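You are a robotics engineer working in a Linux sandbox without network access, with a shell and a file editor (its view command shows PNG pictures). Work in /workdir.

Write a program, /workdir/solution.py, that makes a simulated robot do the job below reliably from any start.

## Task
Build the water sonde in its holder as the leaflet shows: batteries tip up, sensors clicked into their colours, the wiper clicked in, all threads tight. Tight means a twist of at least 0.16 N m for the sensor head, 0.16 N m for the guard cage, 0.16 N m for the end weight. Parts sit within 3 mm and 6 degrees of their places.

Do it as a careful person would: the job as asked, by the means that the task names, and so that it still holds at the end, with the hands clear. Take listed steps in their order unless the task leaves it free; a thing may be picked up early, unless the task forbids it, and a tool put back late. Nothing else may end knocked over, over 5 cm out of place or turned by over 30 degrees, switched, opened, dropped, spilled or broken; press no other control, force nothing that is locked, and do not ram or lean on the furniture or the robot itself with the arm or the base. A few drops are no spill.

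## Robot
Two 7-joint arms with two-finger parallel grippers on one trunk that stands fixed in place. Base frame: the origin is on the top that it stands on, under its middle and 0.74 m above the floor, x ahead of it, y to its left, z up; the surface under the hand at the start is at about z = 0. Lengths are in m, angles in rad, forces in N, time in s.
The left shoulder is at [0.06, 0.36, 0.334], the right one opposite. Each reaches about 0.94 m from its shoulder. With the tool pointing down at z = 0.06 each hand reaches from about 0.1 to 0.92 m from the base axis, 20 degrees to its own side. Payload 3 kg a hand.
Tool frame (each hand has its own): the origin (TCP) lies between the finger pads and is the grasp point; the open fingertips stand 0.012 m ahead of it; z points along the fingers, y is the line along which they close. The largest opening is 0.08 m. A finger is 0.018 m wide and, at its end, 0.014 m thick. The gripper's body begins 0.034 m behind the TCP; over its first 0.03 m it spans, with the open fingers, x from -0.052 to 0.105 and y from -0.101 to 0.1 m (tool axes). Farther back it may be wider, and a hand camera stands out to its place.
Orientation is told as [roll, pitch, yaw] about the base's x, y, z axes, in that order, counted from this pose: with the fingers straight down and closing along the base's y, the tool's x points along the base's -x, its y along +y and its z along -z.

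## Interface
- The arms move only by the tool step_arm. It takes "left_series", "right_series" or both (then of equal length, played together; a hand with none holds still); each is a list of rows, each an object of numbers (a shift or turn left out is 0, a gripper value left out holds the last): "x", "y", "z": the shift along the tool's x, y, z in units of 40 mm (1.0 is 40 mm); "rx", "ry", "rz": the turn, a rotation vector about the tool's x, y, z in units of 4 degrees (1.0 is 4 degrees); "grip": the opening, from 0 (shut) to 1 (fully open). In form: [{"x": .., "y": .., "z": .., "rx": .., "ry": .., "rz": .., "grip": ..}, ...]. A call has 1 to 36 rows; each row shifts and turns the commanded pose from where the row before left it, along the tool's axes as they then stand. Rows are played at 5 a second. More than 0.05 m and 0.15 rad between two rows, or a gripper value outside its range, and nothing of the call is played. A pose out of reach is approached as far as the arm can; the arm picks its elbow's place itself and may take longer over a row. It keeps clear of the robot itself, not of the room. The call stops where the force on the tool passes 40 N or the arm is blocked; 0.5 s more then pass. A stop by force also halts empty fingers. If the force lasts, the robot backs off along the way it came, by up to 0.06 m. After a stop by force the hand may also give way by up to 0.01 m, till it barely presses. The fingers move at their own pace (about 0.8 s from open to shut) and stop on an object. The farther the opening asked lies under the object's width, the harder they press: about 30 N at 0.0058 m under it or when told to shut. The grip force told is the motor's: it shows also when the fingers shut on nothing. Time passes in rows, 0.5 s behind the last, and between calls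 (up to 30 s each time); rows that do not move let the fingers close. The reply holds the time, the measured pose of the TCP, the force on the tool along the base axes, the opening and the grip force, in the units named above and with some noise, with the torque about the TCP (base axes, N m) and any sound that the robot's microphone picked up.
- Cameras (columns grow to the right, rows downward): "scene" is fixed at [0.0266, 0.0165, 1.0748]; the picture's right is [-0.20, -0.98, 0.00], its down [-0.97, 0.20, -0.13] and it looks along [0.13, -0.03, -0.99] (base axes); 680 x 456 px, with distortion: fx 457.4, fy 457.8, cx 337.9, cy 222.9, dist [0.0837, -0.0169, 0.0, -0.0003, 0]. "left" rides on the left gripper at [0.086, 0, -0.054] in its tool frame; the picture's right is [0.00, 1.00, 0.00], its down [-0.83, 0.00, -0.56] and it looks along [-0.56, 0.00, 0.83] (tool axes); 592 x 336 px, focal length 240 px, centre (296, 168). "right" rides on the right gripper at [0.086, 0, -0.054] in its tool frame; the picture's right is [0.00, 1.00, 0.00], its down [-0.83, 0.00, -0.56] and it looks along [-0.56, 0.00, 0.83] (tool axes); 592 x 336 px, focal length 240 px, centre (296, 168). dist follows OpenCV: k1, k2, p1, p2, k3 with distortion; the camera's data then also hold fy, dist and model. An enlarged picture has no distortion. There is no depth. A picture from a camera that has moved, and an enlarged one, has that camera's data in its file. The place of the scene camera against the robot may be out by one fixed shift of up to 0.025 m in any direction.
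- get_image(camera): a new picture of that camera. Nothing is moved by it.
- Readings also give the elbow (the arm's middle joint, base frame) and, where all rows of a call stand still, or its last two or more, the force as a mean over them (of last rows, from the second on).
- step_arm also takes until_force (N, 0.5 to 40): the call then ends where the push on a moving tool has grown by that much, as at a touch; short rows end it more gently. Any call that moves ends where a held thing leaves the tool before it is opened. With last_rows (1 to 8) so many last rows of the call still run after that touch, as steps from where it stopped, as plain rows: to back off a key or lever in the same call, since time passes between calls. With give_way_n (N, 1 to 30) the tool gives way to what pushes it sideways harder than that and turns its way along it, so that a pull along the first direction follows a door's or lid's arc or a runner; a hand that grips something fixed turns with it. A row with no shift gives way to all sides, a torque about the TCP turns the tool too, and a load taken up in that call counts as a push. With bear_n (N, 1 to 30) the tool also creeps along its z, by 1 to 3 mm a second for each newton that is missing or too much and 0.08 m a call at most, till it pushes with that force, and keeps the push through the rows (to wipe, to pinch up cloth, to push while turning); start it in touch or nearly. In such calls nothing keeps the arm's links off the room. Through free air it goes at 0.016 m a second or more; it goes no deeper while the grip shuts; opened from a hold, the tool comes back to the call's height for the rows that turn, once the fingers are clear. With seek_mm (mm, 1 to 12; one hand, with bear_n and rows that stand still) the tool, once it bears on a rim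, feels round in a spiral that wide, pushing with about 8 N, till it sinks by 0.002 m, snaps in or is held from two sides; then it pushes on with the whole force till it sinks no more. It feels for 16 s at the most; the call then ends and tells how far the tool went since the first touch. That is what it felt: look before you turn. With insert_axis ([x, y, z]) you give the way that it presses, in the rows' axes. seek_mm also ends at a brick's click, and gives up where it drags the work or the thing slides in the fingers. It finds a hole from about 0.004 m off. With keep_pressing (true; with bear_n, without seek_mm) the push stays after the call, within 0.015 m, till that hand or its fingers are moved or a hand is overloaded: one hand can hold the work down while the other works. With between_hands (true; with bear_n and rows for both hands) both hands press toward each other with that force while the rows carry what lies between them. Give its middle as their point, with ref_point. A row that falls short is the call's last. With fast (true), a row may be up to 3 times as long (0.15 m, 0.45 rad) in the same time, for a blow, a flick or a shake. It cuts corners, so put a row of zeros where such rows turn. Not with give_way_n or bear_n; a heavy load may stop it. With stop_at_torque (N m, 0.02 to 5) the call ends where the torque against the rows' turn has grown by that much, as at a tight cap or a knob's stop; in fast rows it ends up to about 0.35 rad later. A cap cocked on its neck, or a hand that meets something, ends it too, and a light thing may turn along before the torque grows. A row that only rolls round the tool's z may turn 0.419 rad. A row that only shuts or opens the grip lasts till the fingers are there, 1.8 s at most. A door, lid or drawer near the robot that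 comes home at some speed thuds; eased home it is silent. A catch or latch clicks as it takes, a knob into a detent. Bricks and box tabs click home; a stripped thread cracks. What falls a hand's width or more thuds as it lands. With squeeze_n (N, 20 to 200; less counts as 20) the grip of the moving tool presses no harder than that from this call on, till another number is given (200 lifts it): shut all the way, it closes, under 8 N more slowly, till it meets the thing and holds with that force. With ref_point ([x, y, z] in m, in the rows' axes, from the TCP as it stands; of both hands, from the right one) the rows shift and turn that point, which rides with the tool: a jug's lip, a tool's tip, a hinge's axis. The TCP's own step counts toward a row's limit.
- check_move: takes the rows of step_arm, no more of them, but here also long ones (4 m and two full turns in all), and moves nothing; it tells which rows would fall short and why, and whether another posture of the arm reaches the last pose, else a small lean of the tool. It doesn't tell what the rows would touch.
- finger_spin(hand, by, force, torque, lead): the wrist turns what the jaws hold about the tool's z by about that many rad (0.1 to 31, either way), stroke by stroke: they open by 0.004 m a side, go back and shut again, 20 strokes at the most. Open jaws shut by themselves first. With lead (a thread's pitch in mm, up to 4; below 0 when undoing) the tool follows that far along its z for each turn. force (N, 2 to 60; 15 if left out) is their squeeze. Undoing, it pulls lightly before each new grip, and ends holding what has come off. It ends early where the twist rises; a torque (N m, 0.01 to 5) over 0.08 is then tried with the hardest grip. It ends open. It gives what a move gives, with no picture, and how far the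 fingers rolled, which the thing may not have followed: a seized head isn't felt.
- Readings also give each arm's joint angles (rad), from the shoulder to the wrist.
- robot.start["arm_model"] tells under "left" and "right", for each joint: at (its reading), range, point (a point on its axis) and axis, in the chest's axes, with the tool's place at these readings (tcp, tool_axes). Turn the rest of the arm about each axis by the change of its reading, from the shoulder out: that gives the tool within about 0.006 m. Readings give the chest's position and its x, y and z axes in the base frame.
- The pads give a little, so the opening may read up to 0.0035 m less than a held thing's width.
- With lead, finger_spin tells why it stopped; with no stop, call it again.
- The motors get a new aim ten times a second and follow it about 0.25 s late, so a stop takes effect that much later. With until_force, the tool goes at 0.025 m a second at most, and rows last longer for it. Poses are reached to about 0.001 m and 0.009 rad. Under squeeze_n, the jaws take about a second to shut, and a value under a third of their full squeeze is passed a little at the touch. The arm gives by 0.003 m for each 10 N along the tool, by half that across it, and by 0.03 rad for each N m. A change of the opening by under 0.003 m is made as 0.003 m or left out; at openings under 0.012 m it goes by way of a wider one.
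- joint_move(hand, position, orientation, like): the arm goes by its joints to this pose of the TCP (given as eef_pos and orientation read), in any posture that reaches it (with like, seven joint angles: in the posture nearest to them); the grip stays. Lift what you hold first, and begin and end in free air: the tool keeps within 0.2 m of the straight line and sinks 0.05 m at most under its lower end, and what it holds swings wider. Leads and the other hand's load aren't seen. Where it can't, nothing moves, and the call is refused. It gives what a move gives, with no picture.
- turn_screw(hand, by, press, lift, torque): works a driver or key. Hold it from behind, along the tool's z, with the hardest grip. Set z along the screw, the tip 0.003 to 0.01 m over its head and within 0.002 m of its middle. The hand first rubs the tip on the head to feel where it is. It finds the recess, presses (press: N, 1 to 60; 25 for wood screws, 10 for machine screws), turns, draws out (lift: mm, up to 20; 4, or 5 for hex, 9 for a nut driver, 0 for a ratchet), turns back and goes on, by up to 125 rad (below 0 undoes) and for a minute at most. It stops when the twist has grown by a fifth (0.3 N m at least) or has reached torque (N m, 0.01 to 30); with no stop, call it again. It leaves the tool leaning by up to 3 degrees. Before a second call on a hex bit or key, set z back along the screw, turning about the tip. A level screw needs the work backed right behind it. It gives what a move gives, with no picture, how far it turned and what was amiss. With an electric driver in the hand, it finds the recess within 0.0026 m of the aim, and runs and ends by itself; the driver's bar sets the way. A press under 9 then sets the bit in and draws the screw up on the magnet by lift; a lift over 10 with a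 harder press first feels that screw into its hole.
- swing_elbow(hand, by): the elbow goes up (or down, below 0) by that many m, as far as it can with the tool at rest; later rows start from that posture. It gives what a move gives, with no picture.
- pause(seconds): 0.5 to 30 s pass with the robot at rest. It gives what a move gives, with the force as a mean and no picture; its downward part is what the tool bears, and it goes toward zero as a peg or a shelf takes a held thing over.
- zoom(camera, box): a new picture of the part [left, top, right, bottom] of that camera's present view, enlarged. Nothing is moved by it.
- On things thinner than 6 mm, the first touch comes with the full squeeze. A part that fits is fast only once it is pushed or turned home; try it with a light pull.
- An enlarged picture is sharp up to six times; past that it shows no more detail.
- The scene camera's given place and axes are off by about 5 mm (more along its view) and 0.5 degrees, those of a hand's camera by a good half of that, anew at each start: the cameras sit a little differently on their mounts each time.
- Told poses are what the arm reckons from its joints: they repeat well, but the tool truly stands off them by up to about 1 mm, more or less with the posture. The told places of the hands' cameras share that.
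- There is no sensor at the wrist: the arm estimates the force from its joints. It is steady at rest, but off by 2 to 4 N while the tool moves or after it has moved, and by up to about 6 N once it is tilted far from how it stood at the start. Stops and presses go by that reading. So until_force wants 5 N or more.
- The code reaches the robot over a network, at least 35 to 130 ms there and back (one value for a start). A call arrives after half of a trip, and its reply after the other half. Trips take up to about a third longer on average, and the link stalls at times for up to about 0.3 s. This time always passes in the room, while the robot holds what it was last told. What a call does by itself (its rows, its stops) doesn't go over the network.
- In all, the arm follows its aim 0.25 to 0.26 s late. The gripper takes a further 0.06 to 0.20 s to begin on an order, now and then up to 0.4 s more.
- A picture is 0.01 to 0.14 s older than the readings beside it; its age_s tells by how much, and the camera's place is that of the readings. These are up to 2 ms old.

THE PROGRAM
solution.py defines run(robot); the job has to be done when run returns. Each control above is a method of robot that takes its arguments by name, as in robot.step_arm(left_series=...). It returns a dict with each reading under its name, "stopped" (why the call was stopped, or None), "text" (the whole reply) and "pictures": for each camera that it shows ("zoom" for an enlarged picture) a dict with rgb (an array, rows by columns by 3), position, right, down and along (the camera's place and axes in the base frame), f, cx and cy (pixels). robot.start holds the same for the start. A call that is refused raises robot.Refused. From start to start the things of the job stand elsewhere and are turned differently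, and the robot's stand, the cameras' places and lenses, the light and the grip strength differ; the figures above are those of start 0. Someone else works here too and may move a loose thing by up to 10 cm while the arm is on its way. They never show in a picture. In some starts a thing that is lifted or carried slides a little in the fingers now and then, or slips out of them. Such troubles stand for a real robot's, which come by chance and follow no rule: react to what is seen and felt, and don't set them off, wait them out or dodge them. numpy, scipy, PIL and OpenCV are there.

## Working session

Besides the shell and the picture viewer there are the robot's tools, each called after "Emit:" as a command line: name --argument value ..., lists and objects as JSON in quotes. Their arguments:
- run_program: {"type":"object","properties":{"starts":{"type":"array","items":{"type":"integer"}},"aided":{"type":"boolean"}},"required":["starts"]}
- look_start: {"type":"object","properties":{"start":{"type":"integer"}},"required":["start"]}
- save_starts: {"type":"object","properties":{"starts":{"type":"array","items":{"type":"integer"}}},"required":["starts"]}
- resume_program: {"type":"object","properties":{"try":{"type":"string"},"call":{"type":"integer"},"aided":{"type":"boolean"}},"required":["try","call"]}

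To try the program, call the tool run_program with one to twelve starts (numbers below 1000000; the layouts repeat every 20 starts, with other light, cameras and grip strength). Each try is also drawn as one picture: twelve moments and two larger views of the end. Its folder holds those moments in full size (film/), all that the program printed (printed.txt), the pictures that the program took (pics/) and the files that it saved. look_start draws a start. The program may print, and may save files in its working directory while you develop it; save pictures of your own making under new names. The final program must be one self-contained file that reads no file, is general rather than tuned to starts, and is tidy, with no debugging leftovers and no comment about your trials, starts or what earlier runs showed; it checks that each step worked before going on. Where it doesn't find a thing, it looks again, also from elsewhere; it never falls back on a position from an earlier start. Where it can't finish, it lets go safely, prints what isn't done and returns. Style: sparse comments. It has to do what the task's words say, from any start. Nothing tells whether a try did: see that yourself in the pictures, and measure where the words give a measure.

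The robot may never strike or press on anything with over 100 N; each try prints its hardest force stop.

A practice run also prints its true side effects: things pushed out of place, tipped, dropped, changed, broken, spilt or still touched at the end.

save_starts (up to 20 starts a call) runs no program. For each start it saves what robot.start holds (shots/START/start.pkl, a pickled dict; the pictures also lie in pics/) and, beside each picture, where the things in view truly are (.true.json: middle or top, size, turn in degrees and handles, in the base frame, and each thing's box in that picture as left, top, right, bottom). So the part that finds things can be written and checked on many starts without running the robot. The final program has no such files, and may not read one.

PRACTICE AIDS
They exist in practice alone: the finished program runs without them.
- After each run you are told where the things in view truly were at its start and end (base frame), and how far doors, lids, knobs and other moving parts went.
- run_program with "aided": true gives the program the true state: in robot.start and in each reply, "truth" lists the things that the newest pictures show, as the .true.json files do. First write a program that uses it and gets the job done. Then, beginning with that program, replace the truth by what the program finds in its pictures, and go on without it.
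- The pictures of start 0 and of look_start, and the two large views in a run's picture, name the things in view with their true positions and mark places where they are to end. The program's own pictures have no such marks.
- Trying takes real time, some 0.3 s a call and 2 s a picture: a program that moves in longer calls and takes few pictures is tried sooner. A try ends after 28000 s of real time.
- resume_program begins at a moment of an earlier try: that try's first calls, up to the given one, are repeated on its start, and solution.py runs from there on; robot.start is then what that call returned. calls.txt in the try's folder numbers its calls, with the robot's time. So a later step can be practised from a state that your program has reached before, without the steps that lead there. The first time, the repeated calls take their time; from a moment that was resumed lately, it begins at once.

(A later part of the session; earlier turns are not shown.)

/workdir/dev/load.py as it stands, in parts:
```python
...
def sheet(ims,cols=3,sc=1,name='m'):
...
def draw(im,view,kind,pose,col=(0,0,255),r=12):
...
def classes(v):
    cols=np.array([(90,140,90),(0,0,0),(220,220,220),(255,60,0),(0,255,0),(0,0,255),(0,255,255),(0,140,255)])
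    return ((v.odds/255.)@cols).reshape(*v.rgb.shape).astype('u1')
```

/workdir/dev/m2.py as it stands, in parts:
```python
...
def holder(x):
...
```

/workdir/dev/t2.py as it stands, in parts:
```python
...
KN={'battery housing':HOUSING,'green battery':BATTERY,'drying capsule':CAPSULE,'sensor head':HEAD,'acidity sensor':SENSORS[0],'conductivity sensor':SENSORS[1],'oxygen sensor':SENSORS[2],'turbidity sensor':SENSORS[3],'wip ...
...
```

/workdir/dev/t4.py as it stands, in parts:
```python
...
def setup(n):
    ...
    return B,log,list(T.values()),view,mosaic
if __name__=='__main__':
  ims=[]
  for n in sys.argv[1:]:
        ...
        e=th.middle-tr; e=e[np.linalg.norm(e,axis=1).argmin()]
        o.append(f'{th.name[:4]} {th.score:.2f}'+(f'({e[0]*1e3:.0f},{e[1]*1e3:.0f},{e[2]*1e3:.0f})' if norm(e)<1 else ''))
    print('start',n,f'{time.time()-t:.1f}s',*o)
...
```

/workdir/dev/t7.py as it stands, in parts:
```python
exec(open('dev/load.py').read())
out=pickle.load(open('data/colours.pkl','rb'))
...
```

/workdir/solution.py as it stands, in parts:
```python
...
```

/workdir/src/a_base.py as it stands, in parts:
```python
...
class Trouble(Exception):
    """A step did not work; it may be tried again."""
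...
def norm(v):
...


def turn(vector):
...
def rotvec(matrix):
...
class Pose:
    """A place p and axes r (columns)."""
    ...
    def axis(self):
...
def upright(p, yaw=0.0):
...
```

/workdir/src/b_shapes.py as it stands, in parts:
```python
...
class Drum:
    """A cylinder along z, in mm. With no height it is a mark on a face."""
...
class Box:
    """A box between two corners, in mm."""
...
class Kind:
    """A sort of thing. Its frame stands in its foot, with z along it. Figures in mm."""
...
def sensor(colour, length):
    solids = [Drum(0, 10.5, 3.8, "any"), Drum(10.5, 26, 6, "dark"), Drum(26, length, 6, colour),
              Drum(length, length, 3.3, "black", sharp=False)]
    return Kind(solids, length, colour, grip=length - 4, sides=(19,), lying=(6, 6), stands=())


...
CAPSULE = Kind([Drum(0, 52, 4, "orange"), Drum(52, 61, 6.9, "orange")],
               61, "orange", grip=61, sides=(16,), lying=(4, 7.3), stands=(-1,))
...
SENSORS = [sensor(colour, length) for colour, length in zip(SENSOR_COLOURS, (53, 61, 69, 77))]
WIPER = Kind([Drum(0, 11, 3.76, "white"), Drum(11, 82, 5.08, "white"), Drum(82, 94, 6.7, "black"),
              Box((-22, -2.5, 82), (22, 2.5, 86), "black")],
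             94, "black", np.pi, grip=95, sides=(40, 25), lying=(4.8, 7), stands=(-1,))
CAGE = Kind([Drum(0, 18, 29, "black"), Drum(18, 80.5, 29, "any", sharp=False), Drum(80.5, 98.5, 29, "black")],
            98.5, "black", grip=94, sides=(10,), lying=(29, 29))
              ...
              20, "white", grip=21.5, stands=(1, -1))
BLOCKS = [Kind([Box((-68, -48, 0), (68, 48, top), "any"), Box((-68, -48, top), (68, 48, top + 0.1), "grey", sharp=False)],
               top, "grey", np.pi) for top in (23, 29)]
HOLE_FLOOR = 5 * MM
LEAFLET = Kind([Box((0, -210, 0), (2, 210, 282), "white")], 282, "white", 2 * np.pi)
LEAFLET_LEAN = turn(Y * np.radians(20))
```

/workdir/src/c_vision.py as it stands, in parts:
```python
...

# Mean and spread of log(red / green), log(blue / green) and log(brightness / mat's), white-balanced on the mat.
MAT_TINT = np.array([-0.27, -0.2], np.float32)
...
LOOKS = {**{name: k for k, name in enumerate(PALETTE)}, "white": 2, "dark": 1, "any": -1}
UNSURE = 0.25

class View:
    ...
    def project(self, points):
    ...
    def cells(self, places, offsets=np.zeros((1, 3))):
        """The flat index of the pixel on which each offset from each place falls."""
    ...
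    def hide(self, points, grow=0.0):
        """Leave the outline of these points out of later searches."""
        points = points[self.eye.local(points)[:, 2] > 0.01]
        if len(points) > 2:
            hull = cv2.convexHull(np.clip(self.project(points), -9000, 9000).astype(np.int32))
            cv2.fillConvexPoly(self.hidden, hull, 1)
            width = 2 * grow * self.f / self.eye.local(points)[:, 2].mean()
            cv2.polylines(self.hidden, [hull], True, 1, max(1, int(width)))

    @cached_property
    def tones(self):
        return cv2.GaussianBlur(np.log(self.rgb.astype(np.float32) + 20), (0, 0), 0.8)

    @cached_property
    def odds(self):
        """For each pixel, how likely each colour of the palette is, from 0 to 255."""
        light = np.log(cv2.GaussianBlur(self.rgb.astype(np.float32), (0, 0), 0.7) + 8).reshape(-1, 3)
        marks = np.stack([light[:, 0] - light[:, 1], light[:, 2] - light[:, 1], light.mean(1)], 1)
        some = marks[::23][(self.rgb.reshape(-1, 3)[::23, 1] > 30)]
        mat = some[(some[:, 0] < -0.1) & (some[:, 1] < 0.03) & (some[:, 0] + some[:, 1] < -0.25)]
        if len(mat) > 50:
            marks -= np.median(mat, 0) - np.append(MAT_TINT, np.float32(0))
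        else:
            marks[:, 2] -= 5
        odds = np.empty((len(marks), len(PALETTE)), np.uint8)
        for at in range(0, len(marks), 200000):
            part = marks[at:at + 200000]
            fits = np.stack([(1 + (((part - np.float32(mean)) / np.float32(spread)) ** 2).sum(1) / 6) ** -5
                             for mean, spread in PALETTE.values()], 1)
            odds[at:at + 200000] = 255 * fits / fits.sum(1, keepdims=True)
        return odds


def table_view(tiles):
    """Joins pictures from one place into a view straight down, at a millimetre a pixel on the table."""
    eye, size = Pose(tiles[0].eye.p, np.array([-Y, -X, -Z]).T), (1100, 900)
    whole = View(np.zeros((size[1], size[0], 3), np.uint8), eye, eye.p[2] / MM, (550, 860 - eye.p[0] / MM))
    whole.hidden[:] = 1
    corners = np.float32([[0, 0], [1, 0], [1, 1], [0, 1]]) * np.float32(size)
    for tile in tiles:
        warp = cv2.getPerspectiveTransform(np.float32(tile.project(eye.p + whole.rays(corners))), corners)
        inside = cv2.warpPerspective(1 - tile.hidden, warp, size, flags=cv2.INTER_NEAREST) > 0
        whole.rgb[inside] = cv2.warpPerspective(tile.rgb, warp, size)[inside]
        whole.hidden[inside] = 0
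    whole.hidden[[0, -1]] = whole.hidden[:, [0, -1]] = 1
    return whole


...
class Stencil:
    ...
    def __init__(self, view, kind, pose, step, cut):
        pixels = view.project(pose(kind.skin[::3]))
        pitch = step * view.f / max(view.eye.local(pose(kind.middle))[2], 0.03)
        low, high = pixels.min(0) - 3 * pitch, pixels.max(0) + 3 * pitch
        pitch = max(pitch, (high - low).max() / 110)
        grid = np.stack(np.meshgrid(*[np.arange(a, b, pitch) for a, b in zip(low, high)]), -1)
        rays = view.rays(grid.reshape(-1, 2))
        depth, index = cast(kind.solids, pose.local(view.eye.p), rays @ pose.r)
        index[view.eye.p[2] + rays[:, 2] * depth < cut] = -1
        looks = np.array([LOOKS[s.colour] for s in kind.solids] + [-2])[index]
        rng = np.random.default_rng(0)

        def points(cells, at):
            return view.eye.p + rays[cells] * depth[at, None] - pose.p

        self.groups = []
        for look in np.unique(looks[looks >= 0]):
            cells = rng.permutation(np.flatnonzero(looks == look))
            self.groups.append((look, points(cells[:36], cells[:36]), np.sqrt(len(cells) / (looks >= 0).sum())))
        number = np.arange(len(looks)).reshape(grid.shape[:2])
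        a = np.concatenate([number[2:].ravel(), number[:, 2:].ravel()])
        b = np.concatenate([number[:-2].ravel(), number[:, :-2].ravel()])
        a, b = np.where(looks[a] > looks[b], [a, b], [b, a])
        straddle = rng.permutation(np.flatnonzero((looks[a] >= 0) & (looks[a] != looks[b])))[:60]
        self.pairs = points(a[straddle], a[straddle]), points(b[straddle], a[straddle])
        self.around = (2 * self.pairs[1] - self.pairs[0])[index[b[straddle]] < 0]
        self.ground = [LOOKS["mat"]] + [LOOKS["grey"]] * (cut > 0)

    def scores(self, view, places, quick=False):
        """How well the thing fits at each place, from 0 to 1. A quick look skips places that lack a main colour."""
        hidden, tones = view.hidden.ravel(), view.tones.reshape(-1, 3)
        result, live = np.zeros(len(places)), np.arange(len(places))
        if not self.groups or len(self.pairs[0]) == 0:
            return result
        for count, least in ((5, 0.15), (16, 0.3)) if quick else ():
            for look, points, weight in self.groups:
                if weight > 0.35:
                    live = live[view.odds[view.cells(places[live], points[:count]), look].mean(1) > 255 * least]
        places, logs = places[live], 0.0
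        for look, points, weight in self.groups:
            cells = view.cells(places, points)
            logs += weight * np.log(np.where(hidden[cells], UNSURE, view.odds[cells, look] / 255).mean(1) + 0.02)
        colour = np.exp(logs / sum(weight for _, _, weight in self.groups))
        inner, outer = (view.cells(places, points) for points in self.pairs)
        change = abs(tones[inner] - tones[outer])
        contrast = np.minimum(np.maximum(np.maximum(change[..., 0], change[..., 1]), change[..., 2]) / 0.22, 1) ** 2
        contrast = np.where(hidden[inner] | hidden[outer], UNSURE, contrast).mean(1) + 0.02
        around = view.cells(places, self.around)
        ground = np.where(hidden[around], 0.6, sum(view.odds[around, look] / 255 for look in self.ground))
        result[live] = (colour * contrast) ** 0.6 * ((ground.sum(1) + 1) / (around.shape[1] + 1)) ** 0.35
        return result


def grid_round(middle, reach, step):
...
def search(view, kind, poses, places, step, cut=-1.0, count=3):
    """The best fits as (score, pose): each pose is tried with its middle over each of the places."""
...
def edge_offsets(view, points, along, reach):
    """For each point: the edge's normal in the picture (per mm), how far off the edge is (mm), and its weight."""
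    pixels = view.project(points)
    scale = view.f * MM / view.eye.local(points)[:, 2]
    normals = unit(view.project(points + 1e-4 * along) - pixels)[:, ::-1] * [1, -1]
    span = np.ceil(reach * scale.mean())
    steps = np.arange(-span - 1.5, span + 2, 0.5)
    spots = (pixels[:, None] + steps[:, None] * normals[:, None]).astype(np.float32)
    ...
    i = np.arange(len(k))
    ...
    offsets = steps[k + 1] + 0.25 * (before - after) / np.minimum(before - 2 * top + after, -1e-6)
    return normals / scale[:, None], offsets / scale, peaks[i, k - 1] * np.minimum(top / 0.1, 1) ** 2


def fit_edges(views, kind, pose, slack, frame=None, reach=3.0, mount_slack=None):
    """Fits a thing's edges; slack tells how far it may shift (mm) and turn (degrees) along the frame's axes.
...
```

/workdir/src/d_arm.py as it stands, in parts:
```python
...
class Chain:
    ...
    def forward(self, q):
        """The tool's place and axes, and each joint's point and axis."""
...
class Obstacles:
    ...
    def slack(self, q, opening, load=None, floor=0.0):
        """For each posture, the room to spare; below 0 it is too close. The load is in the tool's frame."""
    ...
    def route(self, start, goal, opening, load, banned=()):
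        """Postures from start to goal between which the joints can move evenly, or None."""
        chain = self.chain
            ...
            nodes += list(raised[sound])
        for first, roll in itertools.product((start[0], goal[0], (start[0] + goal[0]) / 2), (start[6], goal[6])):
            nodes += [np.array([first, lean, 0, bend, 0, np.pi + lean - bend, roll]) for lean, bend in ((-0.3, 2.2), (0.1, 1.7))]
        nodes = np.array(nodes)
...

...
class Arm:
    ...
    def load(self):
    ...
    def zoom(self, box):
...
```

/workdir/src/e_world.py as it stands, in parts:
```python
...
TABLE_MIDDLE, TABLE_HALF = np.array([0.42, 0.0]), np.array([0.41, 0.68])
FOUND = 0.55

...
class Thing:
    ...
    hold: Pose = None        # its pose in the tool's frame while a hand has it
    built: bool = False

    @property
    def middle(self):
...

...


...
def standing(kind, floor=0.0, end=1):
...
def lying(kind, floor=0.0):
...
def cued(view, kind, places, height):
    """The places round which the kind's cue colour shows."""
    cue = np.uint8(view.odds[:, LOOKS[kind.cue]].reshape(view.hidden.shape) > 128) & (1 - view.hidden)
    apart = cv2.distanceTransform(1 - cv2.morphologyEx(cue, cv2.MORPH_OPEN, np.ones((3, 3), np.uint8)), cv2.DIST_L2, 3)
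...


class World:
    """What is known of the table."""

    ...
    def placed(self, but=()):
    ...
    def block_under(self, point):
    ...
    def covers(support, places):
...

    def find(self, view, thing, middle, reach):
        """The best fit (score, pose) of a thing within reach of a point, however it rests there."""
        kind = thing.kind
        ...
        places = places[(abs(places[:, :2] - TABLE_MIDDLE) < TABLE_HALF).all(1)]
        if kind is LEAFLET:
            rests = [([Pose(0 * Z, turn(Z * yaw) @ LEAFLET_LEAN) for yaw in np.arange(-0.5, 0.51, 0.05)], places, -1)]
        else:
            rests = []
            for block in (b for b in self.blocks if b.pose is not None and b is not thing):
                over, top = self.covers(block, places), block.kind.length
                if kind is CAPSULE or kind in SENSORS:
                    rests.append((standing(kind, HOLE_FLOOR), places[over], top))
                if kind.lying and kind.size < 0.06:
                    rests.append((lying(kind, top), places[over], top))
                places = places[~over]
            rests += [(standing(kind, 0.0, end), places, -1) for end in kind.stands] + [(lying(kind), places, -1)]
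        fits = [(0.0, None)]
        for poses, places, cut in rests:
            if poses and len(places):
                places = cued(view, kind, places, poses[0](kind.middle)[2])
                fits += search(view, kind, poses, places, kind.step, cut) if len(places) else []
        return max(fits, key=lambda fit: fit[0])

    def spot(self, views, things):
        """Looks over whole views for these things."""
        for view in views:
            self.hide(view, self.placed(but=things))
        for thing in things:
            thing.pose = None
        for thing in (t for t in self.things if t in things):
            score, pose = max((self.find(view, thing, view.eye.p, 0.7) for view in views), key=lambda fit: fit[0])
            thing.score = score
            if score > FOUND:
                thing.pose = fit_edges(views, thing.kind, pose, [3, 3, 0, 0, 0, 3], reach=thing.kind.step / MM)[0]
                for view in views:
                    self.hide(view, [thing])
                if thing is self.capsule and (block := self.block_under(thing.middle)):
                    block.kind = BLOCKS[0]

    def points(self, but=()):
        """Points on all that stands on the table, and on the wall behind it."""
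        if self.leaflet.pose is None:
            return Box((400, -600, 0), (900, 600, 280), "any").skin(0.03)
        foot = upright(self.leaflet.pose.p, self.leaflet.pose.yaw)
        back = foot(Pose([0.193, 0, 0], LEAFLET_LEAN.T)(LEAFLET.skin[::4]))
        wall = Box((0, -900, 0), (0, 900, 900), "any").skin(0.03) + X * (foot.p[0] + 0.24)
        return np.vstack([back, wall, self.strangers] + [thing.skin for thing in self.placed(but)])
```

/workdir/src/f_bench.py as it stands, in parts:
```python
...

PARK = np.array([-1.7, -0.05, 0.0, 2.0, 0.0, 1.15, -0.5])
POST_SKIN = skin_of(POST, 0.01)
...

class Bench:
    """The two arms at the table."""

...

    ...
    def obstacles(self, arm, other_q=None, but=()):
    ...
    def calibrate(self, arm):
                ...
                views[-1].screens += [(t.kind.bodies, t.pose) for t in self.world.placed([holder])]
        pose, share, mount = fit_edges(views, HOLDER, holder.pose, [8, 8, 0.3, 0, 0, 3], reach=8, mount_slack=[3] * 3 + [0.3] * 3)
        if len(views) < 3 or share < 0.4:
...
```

View /workdir/v/m.png

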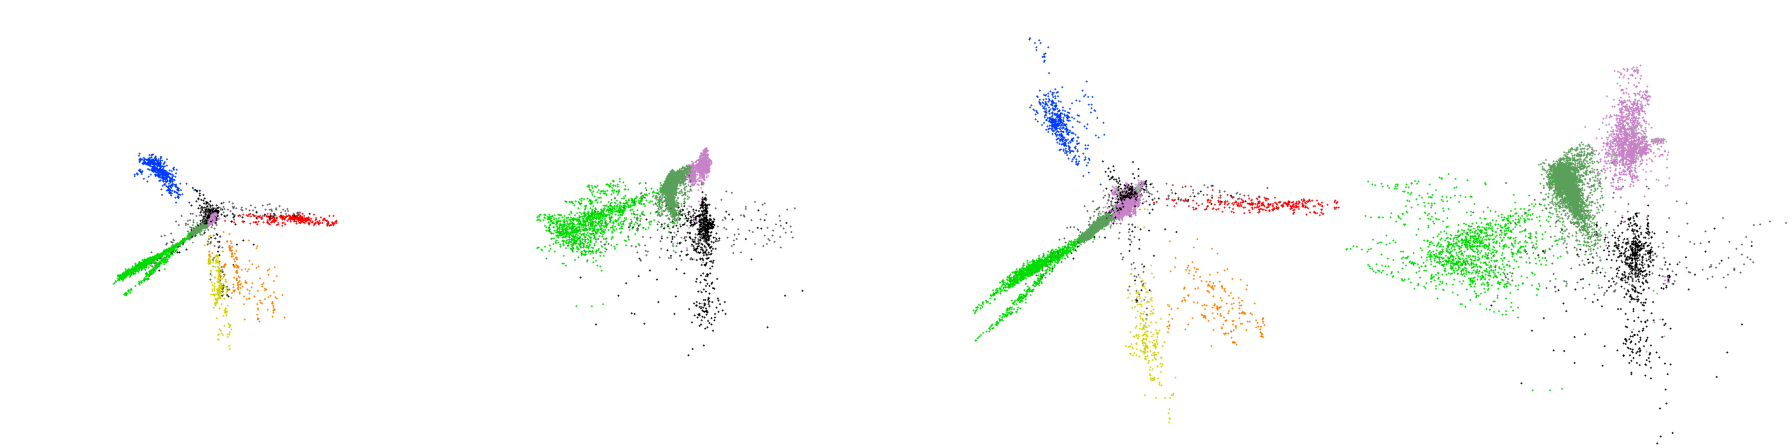

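```bash
cd /workdir && python - <<'E'
s=open('src/c_vision.py').read()
a=s.index("# Mean and spread"); b=s.index("UNSURE =")
s=s[:a]+'''# Mean and spread of red - green, blue - green and brightness, on a logit scale and counted from the mat's.
PALETTE = {"mat": ((0.0, 0.0, -0.1), (0.085, 0.075, 0.6)),
           "black": ((0.39, 0.36, -1.7), (0.14, 0.14, 0.65)),
           "grey": ((0.39, 0.31, 0.55), (0.11, 0.12, 0.7)),
           "blue": ((-0.35, 1.15, -1.1), (0.3, 0.35, 0.8)),
           "green": ((-0.68, -0.48, -1.1), (0.3, 0.25, 0.8)),
           "red": ((1.8, 0.29, -0.8), (0.55, 0.14, 0.8)),
           "yellow": ((0.58, -1.05, 0.0), (0.14, 0.5, 0.9)),
           "orange": ((1.35, -0.8, 0.05), (0.35, 0.35, 0.9))}
LOOKS = {**{name: k for k, name in enumerate(PALETTE)}, "white": 2, "plain": len(PALETTE), "any": -1}
'''+s[b:]
a=s.index("    @cached_property\n    def tones"); b=s.index("def table_view(")
s=s[:a]+'''    @cached_property
    def tones(self):
        rgb = cv2.GaussianBlur(self.rgb.astype(np.float32), (0, 0), 0.8)
        return np.log((rgb + 15) / (285 - rgb))

    @cached_property
    def odds(self):
        """For each pixel, how likely each of the looks is, from 0 to 255."""
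        red, green, blue = self.tones.reshape(-1, 3).T
        marks = np.stack([red - green, blue - green, (red + green + blue) / 3])
        some = marks[:, ::23][:, self.hidden.ravel()[::23] == 0]
        mat = some[:, (some[0] < -0.15) & (some[1] < 0) & (abs(some[0] + some[1] + 0.85) < 0.45)]
        marks -= np.float32(np.median(mat, 1) if mat.size > 0.03 * some.size else [-0.39, -0.32, np.median(marks[2])])[:, None]
        fits = np.empty((len(PALETTE) + 1, marks.shape[1]), np.float32)
        for fit, (mean, spread) in zip(fits, PALETTE.values()):
            near = 1 / (1 + sum(((mark - m) / s) ** 2 for mark, m, s in zip(marks, mean, spread)) / 6)
            fit[:] = near * (near * near) ** 2
        fits[-1] = fits[LOOKS["black"]] + fits[LOOKS["grey"]]
        fits *= 255 / fits[:-1].sum(0)
        return fits.astype(np.uint8)


'''+s[b:]
s=s.replace("view.odds[view.cells(places[live], points[:count]), look]","view.odds[look][view.cells(places[live], points[:count])]")
s=s.replace("view.odds[cells, look]","view.odds[look][cells]").replace("view.odds[around, look]","view.odds[look][around]")
s=s.replace('[LOOKS["grey"]] * (cut > 0)','[LOOKS["plain"]] * (cut > 0)')
s=s.replace("change[..., 2]) / 0.22, 1)","change[..., 2]) / 0.35, 1)").replace("np.minimum(top / 0.1, 1)","np.minimum(top / 0.16, 1)")
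s=s.replace('''            self.groups.append((look, points(cells[:36], cells[:36]), np.sqrt(len(cells) / (looks >= 0).sum())))''',
'''            self.groups.append((look, points(cells[:36], cells[:36]), (len(cells) / (looks >= 0).sum()) ** 0.7))''')
s=s.replace("if weight > 0.35:","if weight > 0.3:")
open('src/c_vision.py','w').write(s)

s=open('src/b_shapes.py').read()
s=s.replace('Drum(10.5, 26, 6, "dark")','Drum(10.5, 26, 6, "black")').replace('Drum(length, length, 3.3, "black", sharp=False)','Drum(length, length, 3.3, "any", sharp=False)')
s=s.replace('top + 0.1), "grey", sharp=False)],\n               top, "grey"','top + 0.1), "plain", sharp=False)],\n               top, "plain"')
s=s.replace('LEAFLET = Kind([Box((0, -210, 0), (2, 210, 282), "white")], 282, "white", 2 * np.pi)','LEAFLET = Kind([Box((0, -220, 0), (1, 220, 282), "white")], 282, "white")')
open('src/b_shapes.py','w').write(s)

s=open('src/e_world.py').read()
s=s.replace("view.odds[:, LOOKS[kind.cue]]","view.odds[LOOKS[kind.cue]]")
s=s.replace('''class World:''','''def find_leaflet(views):
    """The leaflet's face, by the line that it draws on the mat with its foot and its flanks."""
    front = np.outer(np.linspace(-0.2, 0.2, 20), Y)
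    flanks = np.array([[0, y, z] for y in (-0.21, 0.21) for z in np.linspace(0.01, 0.1, 8)]) @ LEAFLET_LEAN.T
    rim, outward = np.vstack([front, flanks]), np.vstack([np.tile(-X, (20, 1)), np.sign(flanks) * Y * 2])
    mats = [np.where(view.hidden.ravel(), np.nan, view.odds[LOOKS["mat"]] / np.float32(255)) for view in views]
    pose, score = upright(np.append(TABLE_MIDDLE, 0)), 0.0
    for reach, step, yaws in ((0.55, 0.014, np.arange(-0.36, 0.37, 0.06)), (0.024, 0.004, np.arange(-0.06, 0.061, 0.015))):
        places, fits = grid_round(pose.p, reach, step), []
        for r in (turn(Z * yaw) @ pose.r for yaw in yaws):
            steps = [mat[view.cells(places, (rim + step * outward) @ r.T)] - mat[view.cells(places, (rim - step * outward) @ r.T)]
                     for view, mat in zip(views, mats)]
            scores = np.nan_to_num(np.fmax.reduce(steps)).mean(1)
            fits.append((scores.max(), Pose(places[scores.argmax()], r)))
        score, pose = max(fits, key=lambda fit: fit[0])
    return score, Pose(pose.p, pose.r @ LEAFLET_LEAN)


class World:''')
a=s.index("        if kind is LEAFLET:\n"); b=s.index("    def points(self")
s=s[:a]+'''        rests = []
        for block in (b for b in self.blocks if b.pose is not None and b is not thing):
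            over, top = self.covers(block, places), block.kind.length
            if kind is CAPSULE or kind in SENSORS:
                rests.append((standing(kind, HOLE_FLOOR), places[over], top))
            if kind.lying and kind.size < 0.06:
                rests.append((lying(kind, top), places[over], top))
            places = places[~over]
        rests += [(standing(kind, 0.0, end), places, -1) for end in kind.stands] + [(lying(kind), places, -1)]
        fits = [(0.0, None)]
        for poses, places, cut in rests:
            if poses and len(places) and (anyhow or self.usual(kind, poses[0], cut)):
                places = cued(view, kind, places, poses[0](kind.middle)[2])
                fits += search(view, kind, poses, places, kind.step, cut) if len(places) else []
        return max(fits, key=lambda fit: fit[0])

    @staticmethod
    def usual(kind, pose, cut):
        return abs(pose.axis[2]) < 0.5 and cut < 0 if kind in (WIPER, CAGE) else pose.axis[2] > 0.5

    def spot(self, views, things):
        """Looks over whole views for these things."""
        for thing in things:
            thing.pose = None
        for view in views:
            self.hide(view, self.placed())
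        for thing in (t for t in self.things if t in things):
            if thing is self.leaflet:
                score, pose = find_leaflet(views)
            else:
                for anyhow in [True] if thing.upset else [False, True]:
                    score, pose = max((self.find(view, thing, view.eye.p, 0.7, anyhow) for view in views), key=lambda fit: fit[0])
                    if score > SURE:
                        break
            thing.score = score
            if score > FOUND:
                thing.pose = pose
                for view in views:
                    self.hide(view, [thing])
                if thing is self.capsule and (block := self.block_under(thing.middle)):
                    block.kind = BLOCKS[0]

'''+s[b:]
s=s.replace("def find(self, view, thing, middle, reach):","def find(self, view, thing, middle, reach, anyhow=True):")
s=s.replace("within reach of a point, however it rests there.","within reach of a point: resting as it usually does, or anyhow.")
s=s.replace("FOUND = 0.55","FOUND, SURE = 0.5, 0.62").replace("    built: bool = False\n","    built: bool = False\n    upset: bool = False      # it may have fallen over\n")
open('src/e_world.py','w').write(s)
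s=open('dev/load.py').read()
s=s.replace("((v.odds/255.)@cols)","((v.odds[:-1].T/255.)@cols)")
open('dev/load.py','w').write(s)
E
python dev/t4.py 40 42 53 48 44 45
```

```text
start 40 14.7s leaf 0.96(-46,0,-1) hold 0.91 bloc 0.94 bloc 0.91 sens 0.77(3,-3,0) batt 0.79(2,0,0) guar 0.72(3,-1,0) end  0.93(1,1,0) dryi 0.96(0,0,-0) batt 0.90(1,0,0) batt 0.90(-1,2,0) batt 0.86(1,-1,0) batt 0.82(0,0,0) wipe 0.61(3,-0,-0) red  0.96(1,4,-1) yell 0.89(0,-0,-0) gree 0.87(1,5,-1) whit 0.91(2,0,-1)
start 42 11.8s leaf 0.96(-52,7,-1) hold 0.87 bloc 0.84(-0,1,-1) bloc 0.71 sens 0.81(7,1,0) batt 0.95(8,2,0) guar 0.83(-2,4,0) end  0.78(10,4,0) dryi 1.00(-0,1,-0) batt 0.91(7,4,0) batt 0.87(-2,2,0) batt 0.86(8,4,0) batt 0.85(9,2,0) wipe 0.72(8,4,-0) red  0.88(-2,5,-1) yell 0.89(9,1,-0) gree 0.78(8,2,-1) whit 0.88(8,3,-1)
start 53 11.6s leaf 0.96(-47,6,-1) hold 0.86 bloc 0.83(7,-1,-1) bloc 0.61 sens 0.83(-3,2,0) batt 0.89(-4,2,0) guar 0.88(-2,1,0) end  0.91(6,3,0) dryi 0.98(5,0,-0) batt 0.90(-3,4,0) batt 0.89(-3,3,0) batt 0.84(4,-1,0) batt 0.81(-4,3,0) wipe 0.71(5,-1,-0) red  0.93(-3,2,-1) yell 0.84(5,3,-0) gree 0.77(-1,2,-1) whit 0.91(5,-1,-1)
start 48 10.0s leaf 0.95(-45,-5,-1) hold 0.88 bloc 0.88(7,-4,-1) bloc 0.67 sens 0.82(6,-5,0) batt 0.87(5,-2,-0) guar 0.68(7,-5,0) end  0.93(5,-2,0) dryi 0.99(5,-4,-0) batt 0.88(6,-6,0) batt 0.85(6,-5,0) batt 0.84(7,-5,0) batt 0.84(5,-6,0) wipe 0.72(5,-4,-0) red  0.94(4,-4,-1) yell 0.93(5,-5,-0) gree 0.73(5,-4,-1) whit 0.95(5,-4,-1)
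start 44 7.8s leaf 0.88(-41,-4,-1) hold 0.88 bloc 0.88(5,-13,-1) bloc 0.84 sens 0.81(4,-6,0) batt 0.83(5,2,0) guar 0.76(4,-5,0) end  0.77(7,-5,0) dryi 0.81(5,2,-0) batt 0.90(6,-0,0) batt 0.87(7,1,0) batt 0.85(5,-1,0) batt 0.81(8,-9,0) wipe 0.68(6,-6,-0) red  0.91(4,-5,-1) yell 0.78(4,-5,-0) gree 0.80(5,-5,-1) whit 0.70(4,-5,-1)
start 45 8.0s leaf 0.80(-44,-1,-1) hold 0.91 bloc 0.91 bloc 0.86 sens 0.87(1,-3,0) batt 0.88(9,-1,0) guar 0.84(2,-3,0) end  0.94(10,2,0) dryi 0.98(8,-2,-0) batt 0.93(12,-2,0) batt 0.92(0,-3,0) batt 0.84(9,-2,0) batt 0.83(8,-0,0) wipe 0.72(2,-2,-0) red  0.93(0,-2,-1) yell 0.90(0,-2,-0) gree 0.96(8,3,-1) whit 0.92(8,2,-1)
```

```bash
cd /workdir && cat > dev/t8.py <<'E'
exec(open('dev/t4.py').read().split("if __name__=='__main__':\n  ims")[0])
ims=[]
for n in (40,42,48,53):
    B,log,T,view,mosaic=setup(n); W=B.world; W.spot([mosaic(0),mosaic(4)],[W.leaflet,W.holder])
    for h in HANDS:
        V=[view(k) for k in range(8,len(log)) if log[k][0]==h]
        F=[W.find(v,W.holder,W.holder.middle,0.025) for v in V]
        P=Pose(np.mean([f[1].p for f in F],0),W.holder.pose.r)
        for reach in (3,5):
            V=[view(k) for k in range(8,len(log)) if log[k][0]==h]
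            t=time.time(); p,sh,m=fit_edges(V,HOLDER,P,[8,8,0.3,0,0,3],reach=reach,mount_slack=[3]*3+[0.4]*3)
            print(n,h,len(V),reach,p.p*1e3,round(np.degrees(p.yaw),2),round(sh,2),m.p*1e3,np.degrees(rotvec(m.r)),round(time.time()-t,1))
        print('    ',[(round(f[0],2),*(f[1].p[:2]*1e3).round(1).tolist()) for f in F] if n==42 else '', [round(fit_edges([v],HOLDER,p,[.01,.01,0,0,0,0],reach=.6)[1],2) for v in V])
        if n==42 and h=='left':
            for v in V[:4]: im=v.rgb[...,::-1].copy(); draw(im,v,HOLDER,p); ims.append(im)
sheet(ims,2,1.3)
E
python dev/t8.py
```

```text
40 left 2 3 [282.61   0.69  -0.05] 0.16 0.73 [ 0.04  2.66 -4.56] [-0.09 -0.1  -0.12] 0.0
40 left 2 5 [282.63   1.01  -0.05] 0.06 0.74 [-0.    2.7  -4.65] [-0.1  -0.05 -0.03] 0.0
      [0.68, 0.77]
40 right 3 3 [279.96  -0.27  -0.02] -0.03 0.71 [-0.62  1.19 -1.83] [ 0.21 -0.02  0.02] 0.1
40 right 3 5 [279.95  -0.29  -0.02] 0.01 0.71 [-0.71  1.18 -1.86] [0.21 0.   0.01] 0.1
      [0.76, 0.78, 0.58]
42 left 6 3 [279.51  50.7   -0.04] -0.14 0.61 [-1.01  1.52 -3.44] [0.04 0.17 0.02] 0.1
42 left 6 5 [279.51  50.71  -0.04] -0.13 0.6 [-1.05  1.5  -3.45] [0.04 0.18 0.01] 0.1
     [(np.float64(0.84), 281.4, 52.3), (np.float64(0.87), 281.4, 50.4), (np.float64(0.85), 281.4, 52.3), (np.float64(0.81), 277.7, 50.4), (np.float64(0.84), 277.7, 50.4), (np.float64(0.85), 279.5, 50.4)] [0.63, 0.48, 0.57, 0.67, 0.74, 0.53]
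42 right 6 3 [279.24  52.65  -0.01] 0.46 0.32 [-3.83  0.33 -1.08] [0.14 0.93 0.07] 0.1
42 right 6 5 [280.94  51.94  -0.04] 0.21 0.33 [ 0.17  3.97 -1.42] [1.15 0.22 0.14] 0.1
     [(np.float64(0.85), 272.2, 54.1), (np.float64(0.82), 275.9, 54.1), (np.float64(0.81), 277.7, 46.8), (np.float64(0.89), 286.9, 50.4), (np.float64(0.91), 286.9, 52.3), (np.float64(0.85), 283.2, 57.8)] [0.25, 0.33, 0.23, 0.28, 0.42, 0.4]
48 left 6 3 [280.78  -0.06   0.02] 0.22 0.27 [-1.31 -0.97  2.12] [0.15 0.57 0.07] 0.1
48 left 6 5 [280.3    0.41  -0.04] 0.05 0.37 [-2.52 -1.2  -5.53] [0.26 0.95 0.2 ] 0.1
      [0.35, 0.22, 0.35, 0.45, 0.43, 0.47]
48 right 0 3 [nan nan nan] 0.0 0.0 [0. 0. 0.] [0. 0. 0.] 0.0
48 right 0 5 [nan nan nan] 0.0 0.0 [0. 0. 0.] [0. 0. 0.] 0.0
      []
53 left 6 3 [279.98 -50.16  -0.03] -0.12 0.66 [-1.06 -0.51 -3.78] [0.26 0.17 0.16] 0.1
53 left 6 5 [279.98 -50.16  -0.03] -0.14 0.66 [-1.06 -0.51 -3.77] [0.26 0.17 0.17] 0.1
      [0.58, 0.65, 0.6, 0.69, 0.73, 0.66]
53 right 6 3 [279.93 -49.71   0.  ] 0.12 0.66 [-0.49 -0.23 -0.19] [-0.26 -0.19 -0.09] 0.1
53 right 6 5 [279.89 -49.68  -0.  ] 0.11 0.65 [-0.25 -0.29 -0.42] [-0.27 -0.25 -0.09] 0.1
      [0.69, 0.47, 0.6, 0.67, 0.8, 0.67]
numpy/_core/fromnumeric.py:3860: RuntimeWarning: Mean of empty slice.
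  return _methods._mean(a, axis=axis, dtype=dtype,
numpy/_core/_methods.py:144: RuntimeWarning: invalid value encountered in scalar divide
  ret = ret.dtype.type(ret / rcount)
```

View /workdir/v/m.png

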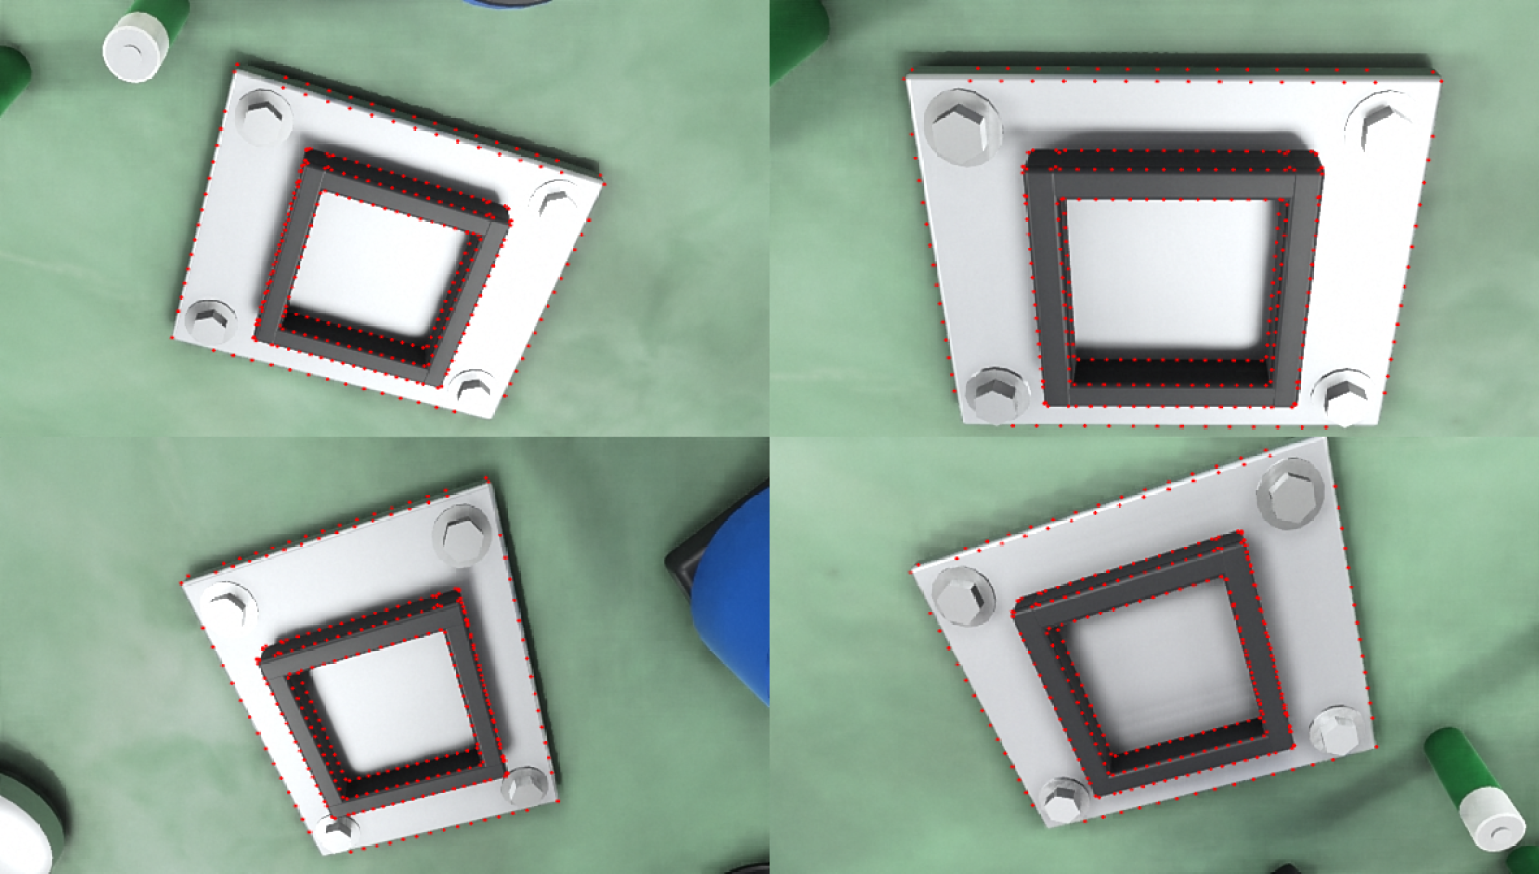

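```bash
cd /workdir && python - <<'E'
s=open('src/f_bench.py').read()
a=s.index("        pose, share, mount = fit_edges(views, HOLDER")
s=s[:a]+'''        holder.pose, mount = fit_mount(self.world, views)
        arm.mount = arm.mount @ mount
'''
s=s.replace('''class Bench:''','''def fit_mount(world, views):
    """The holder's pose, and the error that these views of it share."""
    fits = [(view, *world.find(view, world.holder, world.holder.middle, 0.03)) for view in views]
    fits = [(view, pose) for view, score, pose in fits if score > FOUND]
    if len(fits) < 3:
        raise Trouble("the holder was not seen from enough sides")
    rates = np.vstack([np.hstack([np.eye(2), -view.eye.r[:2]]) for view, _ in fits])
    solution = np.linalg.lstsq(rates, np.hstack([pose.p[:2] for _, pose in fits]), rcond=0.05)[0]
    shift = Pose(solution[2:])
    for view in views:
        view.eye = view.eye @ shift
    pose = Pose(np.append(solution[:2], 0), fits[0][1].r)
    pose, share, mount = fit_edges(views, HOLDER, pose, [3, 3, 0, 0, 0, 3], reach=4, mount_slack=[4] * 3 + [0.6] * 3)
    if share < 0.4:
        raise Trouble("the views of the holder disagree")
    return pose, shift @ mount


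class Bench:''')
open('src/f_bench.py','w').write(s)
E
cat > dev/t8.py <<'E'
exec(open('dev/t4.py').read().split("if __name__=='__main__':\n  ims")[0])
for n in (40,42,48,53):
    B,log,T,view,mosaic=setup(n); W=B.world; W.spot([mosaic(0),mosaic(4)],[W.leaflet,W.holder])
    for h in HANDS:
        V=[view(k) for k in range(8,len(log)) if log[k][0]==h]
        if len(V)<3: continue
        t=time.time(); p,m=fit_mount(W,V)
        print(n,h,len(V),p.p*1e3,round(np.degrees(p.yaw),2),m.p*1e3,np.degrees(rotvec(m.r)),round(time.time()-t,1))
        print('    ',*[(fit_edges([v],HOLDER,p,[1,1,0,0,0,1],reach=1)[0].p-p.p)[:2]*1e3 for v in V])
        B.arms[HANDS.index(h)].mount=m
    W.spot([mosaic(0),mosaic(4)],W.things); o=[]
    for th in W.parts:
        tr=np.array([x['centre'] for x in T if KN.get(x['name']) is th.kind]); e=th.middle-tr; e=e[np.linalg.norm(e,axis=1).argmin()]; o.append(f'{e[0]*1e3:.0f},{e[1]*1e3:.0f}')
    print('   survey',*o)
    if n==48:
        B.link.readings=dict(log[13][2]); B.link.readings['right_joint angles']=PARK; a=B.arms[0]; ob=B.obstacles(a)
        print(a.q,ob.slack(np.array([a.q,PARK]),.08),W.leaflet.pose.p)
E
python dev/t8.py; tail -12 runs/021_start48/calls.txt | cut -c1-200
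```

```text
40 right 3 [279.94  -0.3    0.  ] -0.03 [-0.71  1.19 -1.9 ] [ 0.21 -0.    0.03] 0.3
     [ 0.   -0.04] [0.   0.02] [ 0.01 -0.  ]
   survey 2,0 0,0 -0,-0 -0,-1 -1,2 -1,0 1,-1 1,4 -0,-2 1,5 1,4 78,601 0,2 1,1
42 left 6 [279.51  50.7    0.  ] -0.1 [-1.06  1.55 -3.5 ] [ 0.04  0.18 -0.01] 0.6
     [0.08 0.  ] [ 0.14 -0.01] [-0.03 -0.13] [-0.22 -0.28] [-0.02 -0.01] [-0.19  0.28]
42 right 6 [279.45  50.81   0.  ] 0.26 [ 2.57 -3.9  -5.08] [ 0.42 -0.14 -0.23] 0.6
     [-0.19  0.42] [0.33 0.03] [ 0.03 -0.09] [0.02 0.  ] [-0.02 -0.12] [-0.11  0.1 ]
   survey -3,4 0,2 -4,3 -4,5 -4,4 -4,3 -4,1 -1,4 -1,1 -1,1 -1,2 -1,1 -2,3 -1,3
48 left 6 [279.92   0.23   0.  ] -0.11 [ 2.64 -2.53 -7.06] [0.06 0.12 0.11] 0.6
     [ 0.01 -0.  ] [-0.23 -0.03] [-0.01  0.22] [ 0.01 -0.03] [ 0.02 -0.12] [-0.01 -0.01]
   survey 1,0 0,0 6,-6 6,-5 7,-5 2,1 6,-5 4,-4 5,-5 5,-4 5,-4 5,-4 7,-5 6,-7
[ 1.14 -0.04 -0.09  2.37 -0.01  0.81 -3.35] [0.06 0.06] [0.45 0.06 0.  ]
53 left 6 [279.98 -50.15   0.  ] -0.11 [-1.09 -0.49 -3.82] [0.26 0.18 0.16] 0.6
     [-0.01 -0.32] [ 0.09 -0.02] [-0.01  0.09] [ 0.02 -0.02] [-0.01 -0.23] [-0.09  0.05]
53 right 6 [279.91 -49.68   0.  ] 0.35 [-0.36 -0.3  -0.35] [-0.28 -0.2  -0.31] 0.6
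     [-0.26 -0.01] [0.27 0.08] [ 0.33 -0.03] [ 0.   -0.44] [-0.02  0.03] [-0.08  0.02]
   survey 0,0 0,1 -2,1 -3,1 -0,1 -1,-1 -2,-1 1,-2 0,-2 1,-2 -0,1 1,1 2,-1 1,2
24 30.9 s joint_move
25 32.0 s pause
26 32.0 s zoom
27 35.1 s joint_move
28 36.1 s pause
29 36.2 s zoom
30 37.7 s joint_move
31 38.8 s pause
32 38.9 s zoom
33 45.3 s joint_move
34 46.4 s pause
35 46.5 s zoom
```

```bash
cd /workdir && cat > dev/t9.py <<'E'
exec(open('dev/t4.py').read().split("if __name__=='__main__':\n  ims")[0])
B,log,T,view,mosaic=setup(48); W=B.world; W.spot([mosaic(0),mosaic(4)],[W.leaflet,W.holder])
B.link.readings=dict(log[13][2]); a=B.arms[0]; ob=B.obstacles(a)
print(B.arms[1].q,B.arms[1].pose.p,ob.route(a.q,PARK,.08,None))
ims=[]
for n in (40,42,44,45,48,53):
    B,log,T,view,mosaic=setup(n); v=mosaic(4); W=B.world
    p=np.array([x['centre'] for x in T if x['name']=='wiper'][0]); s,P=W.find(v,W.wiper,p,.02,False)
    c=v.project(p).astype(int); im=v.rgb[...,::-1].copy(); print(round(s,2),end=' ')
    for a in (im,classes(v)): ims.append(cv2.resize(a[c[1]-62:c[1]+62,c[0]-62:c[0]+62],None,fx=2,fy=2))
sheet(ims,6)
E
python dev/t9.py
```

```text
[-1.58 -0.05 -0.12  2.   -0.01  1.15 -0.49] [-0.01 -0.91  0.38] None
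0.62 0.72 0.66 0.73 0.71 0.74 
```

View /workdir/v/m.png

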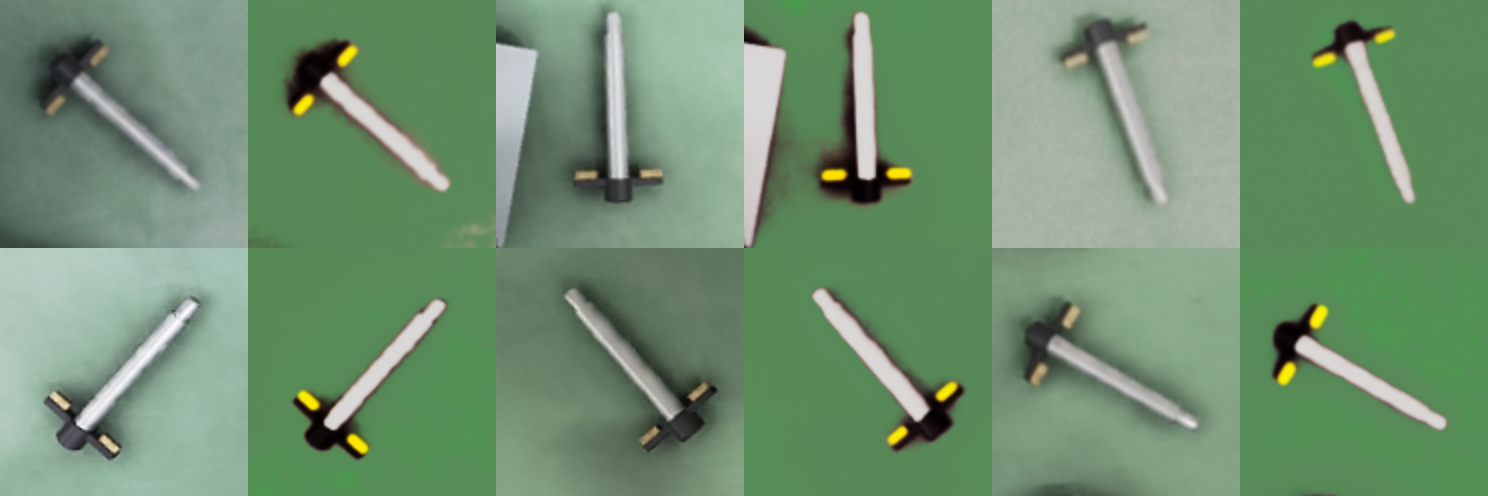

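```bash
cd /workdir && python - <<'E'
s=open('src/b_shapes.py').read()
s=s.replace('''              Box((-22, -2.5, 82), (22, 2.5, 86), "black")],''','''              Box((-22, -2.5, 82), (22, 2.5, 86), "black")] + [Box((s * 10, -2, 78), (s * 21, 2, 82), "yellow") for s in (-1, 1)],''')
open('src/b_shapes.py','w').write(s)
exec(open('dev/t4.py').read().split("if __name__=='__main__':\n  ims")[0])
B,log,T,view,mosaic=setup(48); W=B.world; W.spot([mosaic(0),mosaic(4)],[W.leaflet,W.holder])
B.link.readings=dict(log[13][2]); a=B.arms[0]; ob=B.obstacles(a)
for first in (1.14,-.28,-1.7):
    q=np.array([[first,l,0,b,0,np.pi+l-b,-3.35] for l,b in ((-.3,2.2),(.1,1.7))]); print(a.chain.forward(q)[0].round(2).tolist(),ob.slack(q,.08))
print(a.pose.p)
E
ls runs/*/pics | grep -c zoom; grep -l -i leaf runs/*/solution.py; ls runs/003_start0/pics runs/004_start0/pics | head -30
```

```text
[[0.3, -0.15, 0.49], [0.29, -0.14, 0.41]] [0.03 0.06]
[[0.6, 0.52, 0.49], [0.59, 0.51, 0.41]] [ 0.02 -0.01]
[[-0.01, 0.92, 0.49], [-0.01, 0.91, 0.41]] [0.06 0.06]
[ 0.3  -0.07  0.24]
586
runs/002_start0/solution.py
runs/003_start0/solution.py
runs/007_start27/solution.py
runs/009_start16/solution.py
runs/021_start40/solution.py
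runs/021_start42/solution.py
runs/021_start44/solution.py
runs/021_start45/solution.py
runs/021_start48/solution.py
runs/021_start53/solution.py
runs/003_start0/pics:
000_left.json
000_left.png
000_right.json
000_right.png
000_scene.json
000_scene.png
001_zoom.json
001_zoom.png
002_zoom.json
002_zoom.png
003_zoom.json
003_zoom.png
004_zoom.json
004_zoom.png
005_zoom.json
005_zoom.png
006_zoom.json
006_zoom.png
007_zoom.json
007_zoom.png
008_zoom.json
008_zoom.png
009_zoom.json
009_zoom.png
010_zoom.json
010_zoom.png

runs/004_start0/pics:
000_left.json
```

```bash
cd /workdir && python - <<'E'
s=open('src/d_arm.py').read()
s=s.replace('''        for first, roll in itertools.product((start[0], goal[0], (start[0] + goal[0]) / 2), (start[6], goal[6])):
            nodes += [np.array([first, lean, 0, bend, 0, np.pi + lean - bend, roll]) for lean, bend in ((-0.3, 2.2), (0.1, 1.7))]''',
'''        for first, roll in itertools.product(np.linspace(start[0], goal[0], 4), (start[6], goal[6])):
            nodes += [np.array([first, lean, 0, bend, 0, np.pi - lean - bend, roll]) for lean, bend in ((-0.55, 2.45), (-0.1, 2.0))]''')
open('src/d_arm.py','w').write(s)
s=open('src/f_bench.py').read()
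s=s.replace("PARK = np.array([-1.7, -0.05, 0.0, 2.0, 0.0, 1.15, -0.5])","PARK = np.array([-1.3, -0.55, 0.0, 2.4, 0.0, 1.29, -0.8])")
open('src/f_bench.py','w').write(s)
exec(open('dev/t4.py').read().split("if __name__=='__main__':\n  ims")[0])
B,log,T,view,mosaic=setup(48); W=B.world; W.spot([mosaic(0),mosaic(4)],[W.leaflet,W.holder])
B.link.readings=dict(log[13][2]); a=B.arms[0]; ob=B.obstacles(a)
print(a.chain.pose(PARK).p,ob.route(a.q,PARK,.08,None))
fs=sorted(glob.glob('runs/003_start0/pics/*zoom.png'))+sorted(glob.glob('runs/002_start0/pics/*zoom.png'))
print(len(fs)); sheet([cv2.resize(cv2.imread(f),(300,190)) for f in fs[:18]],6)
E
```

```text
[0.16 0.73 0.41] [array([-0.08, -0.33, -0.04,  2.29, -0.01,  1.18, -2.08]), array([-1.3 , -0.55,  0.  ,  2.4 ,  0.  ,  1.29, -0.8 ])]
11
```

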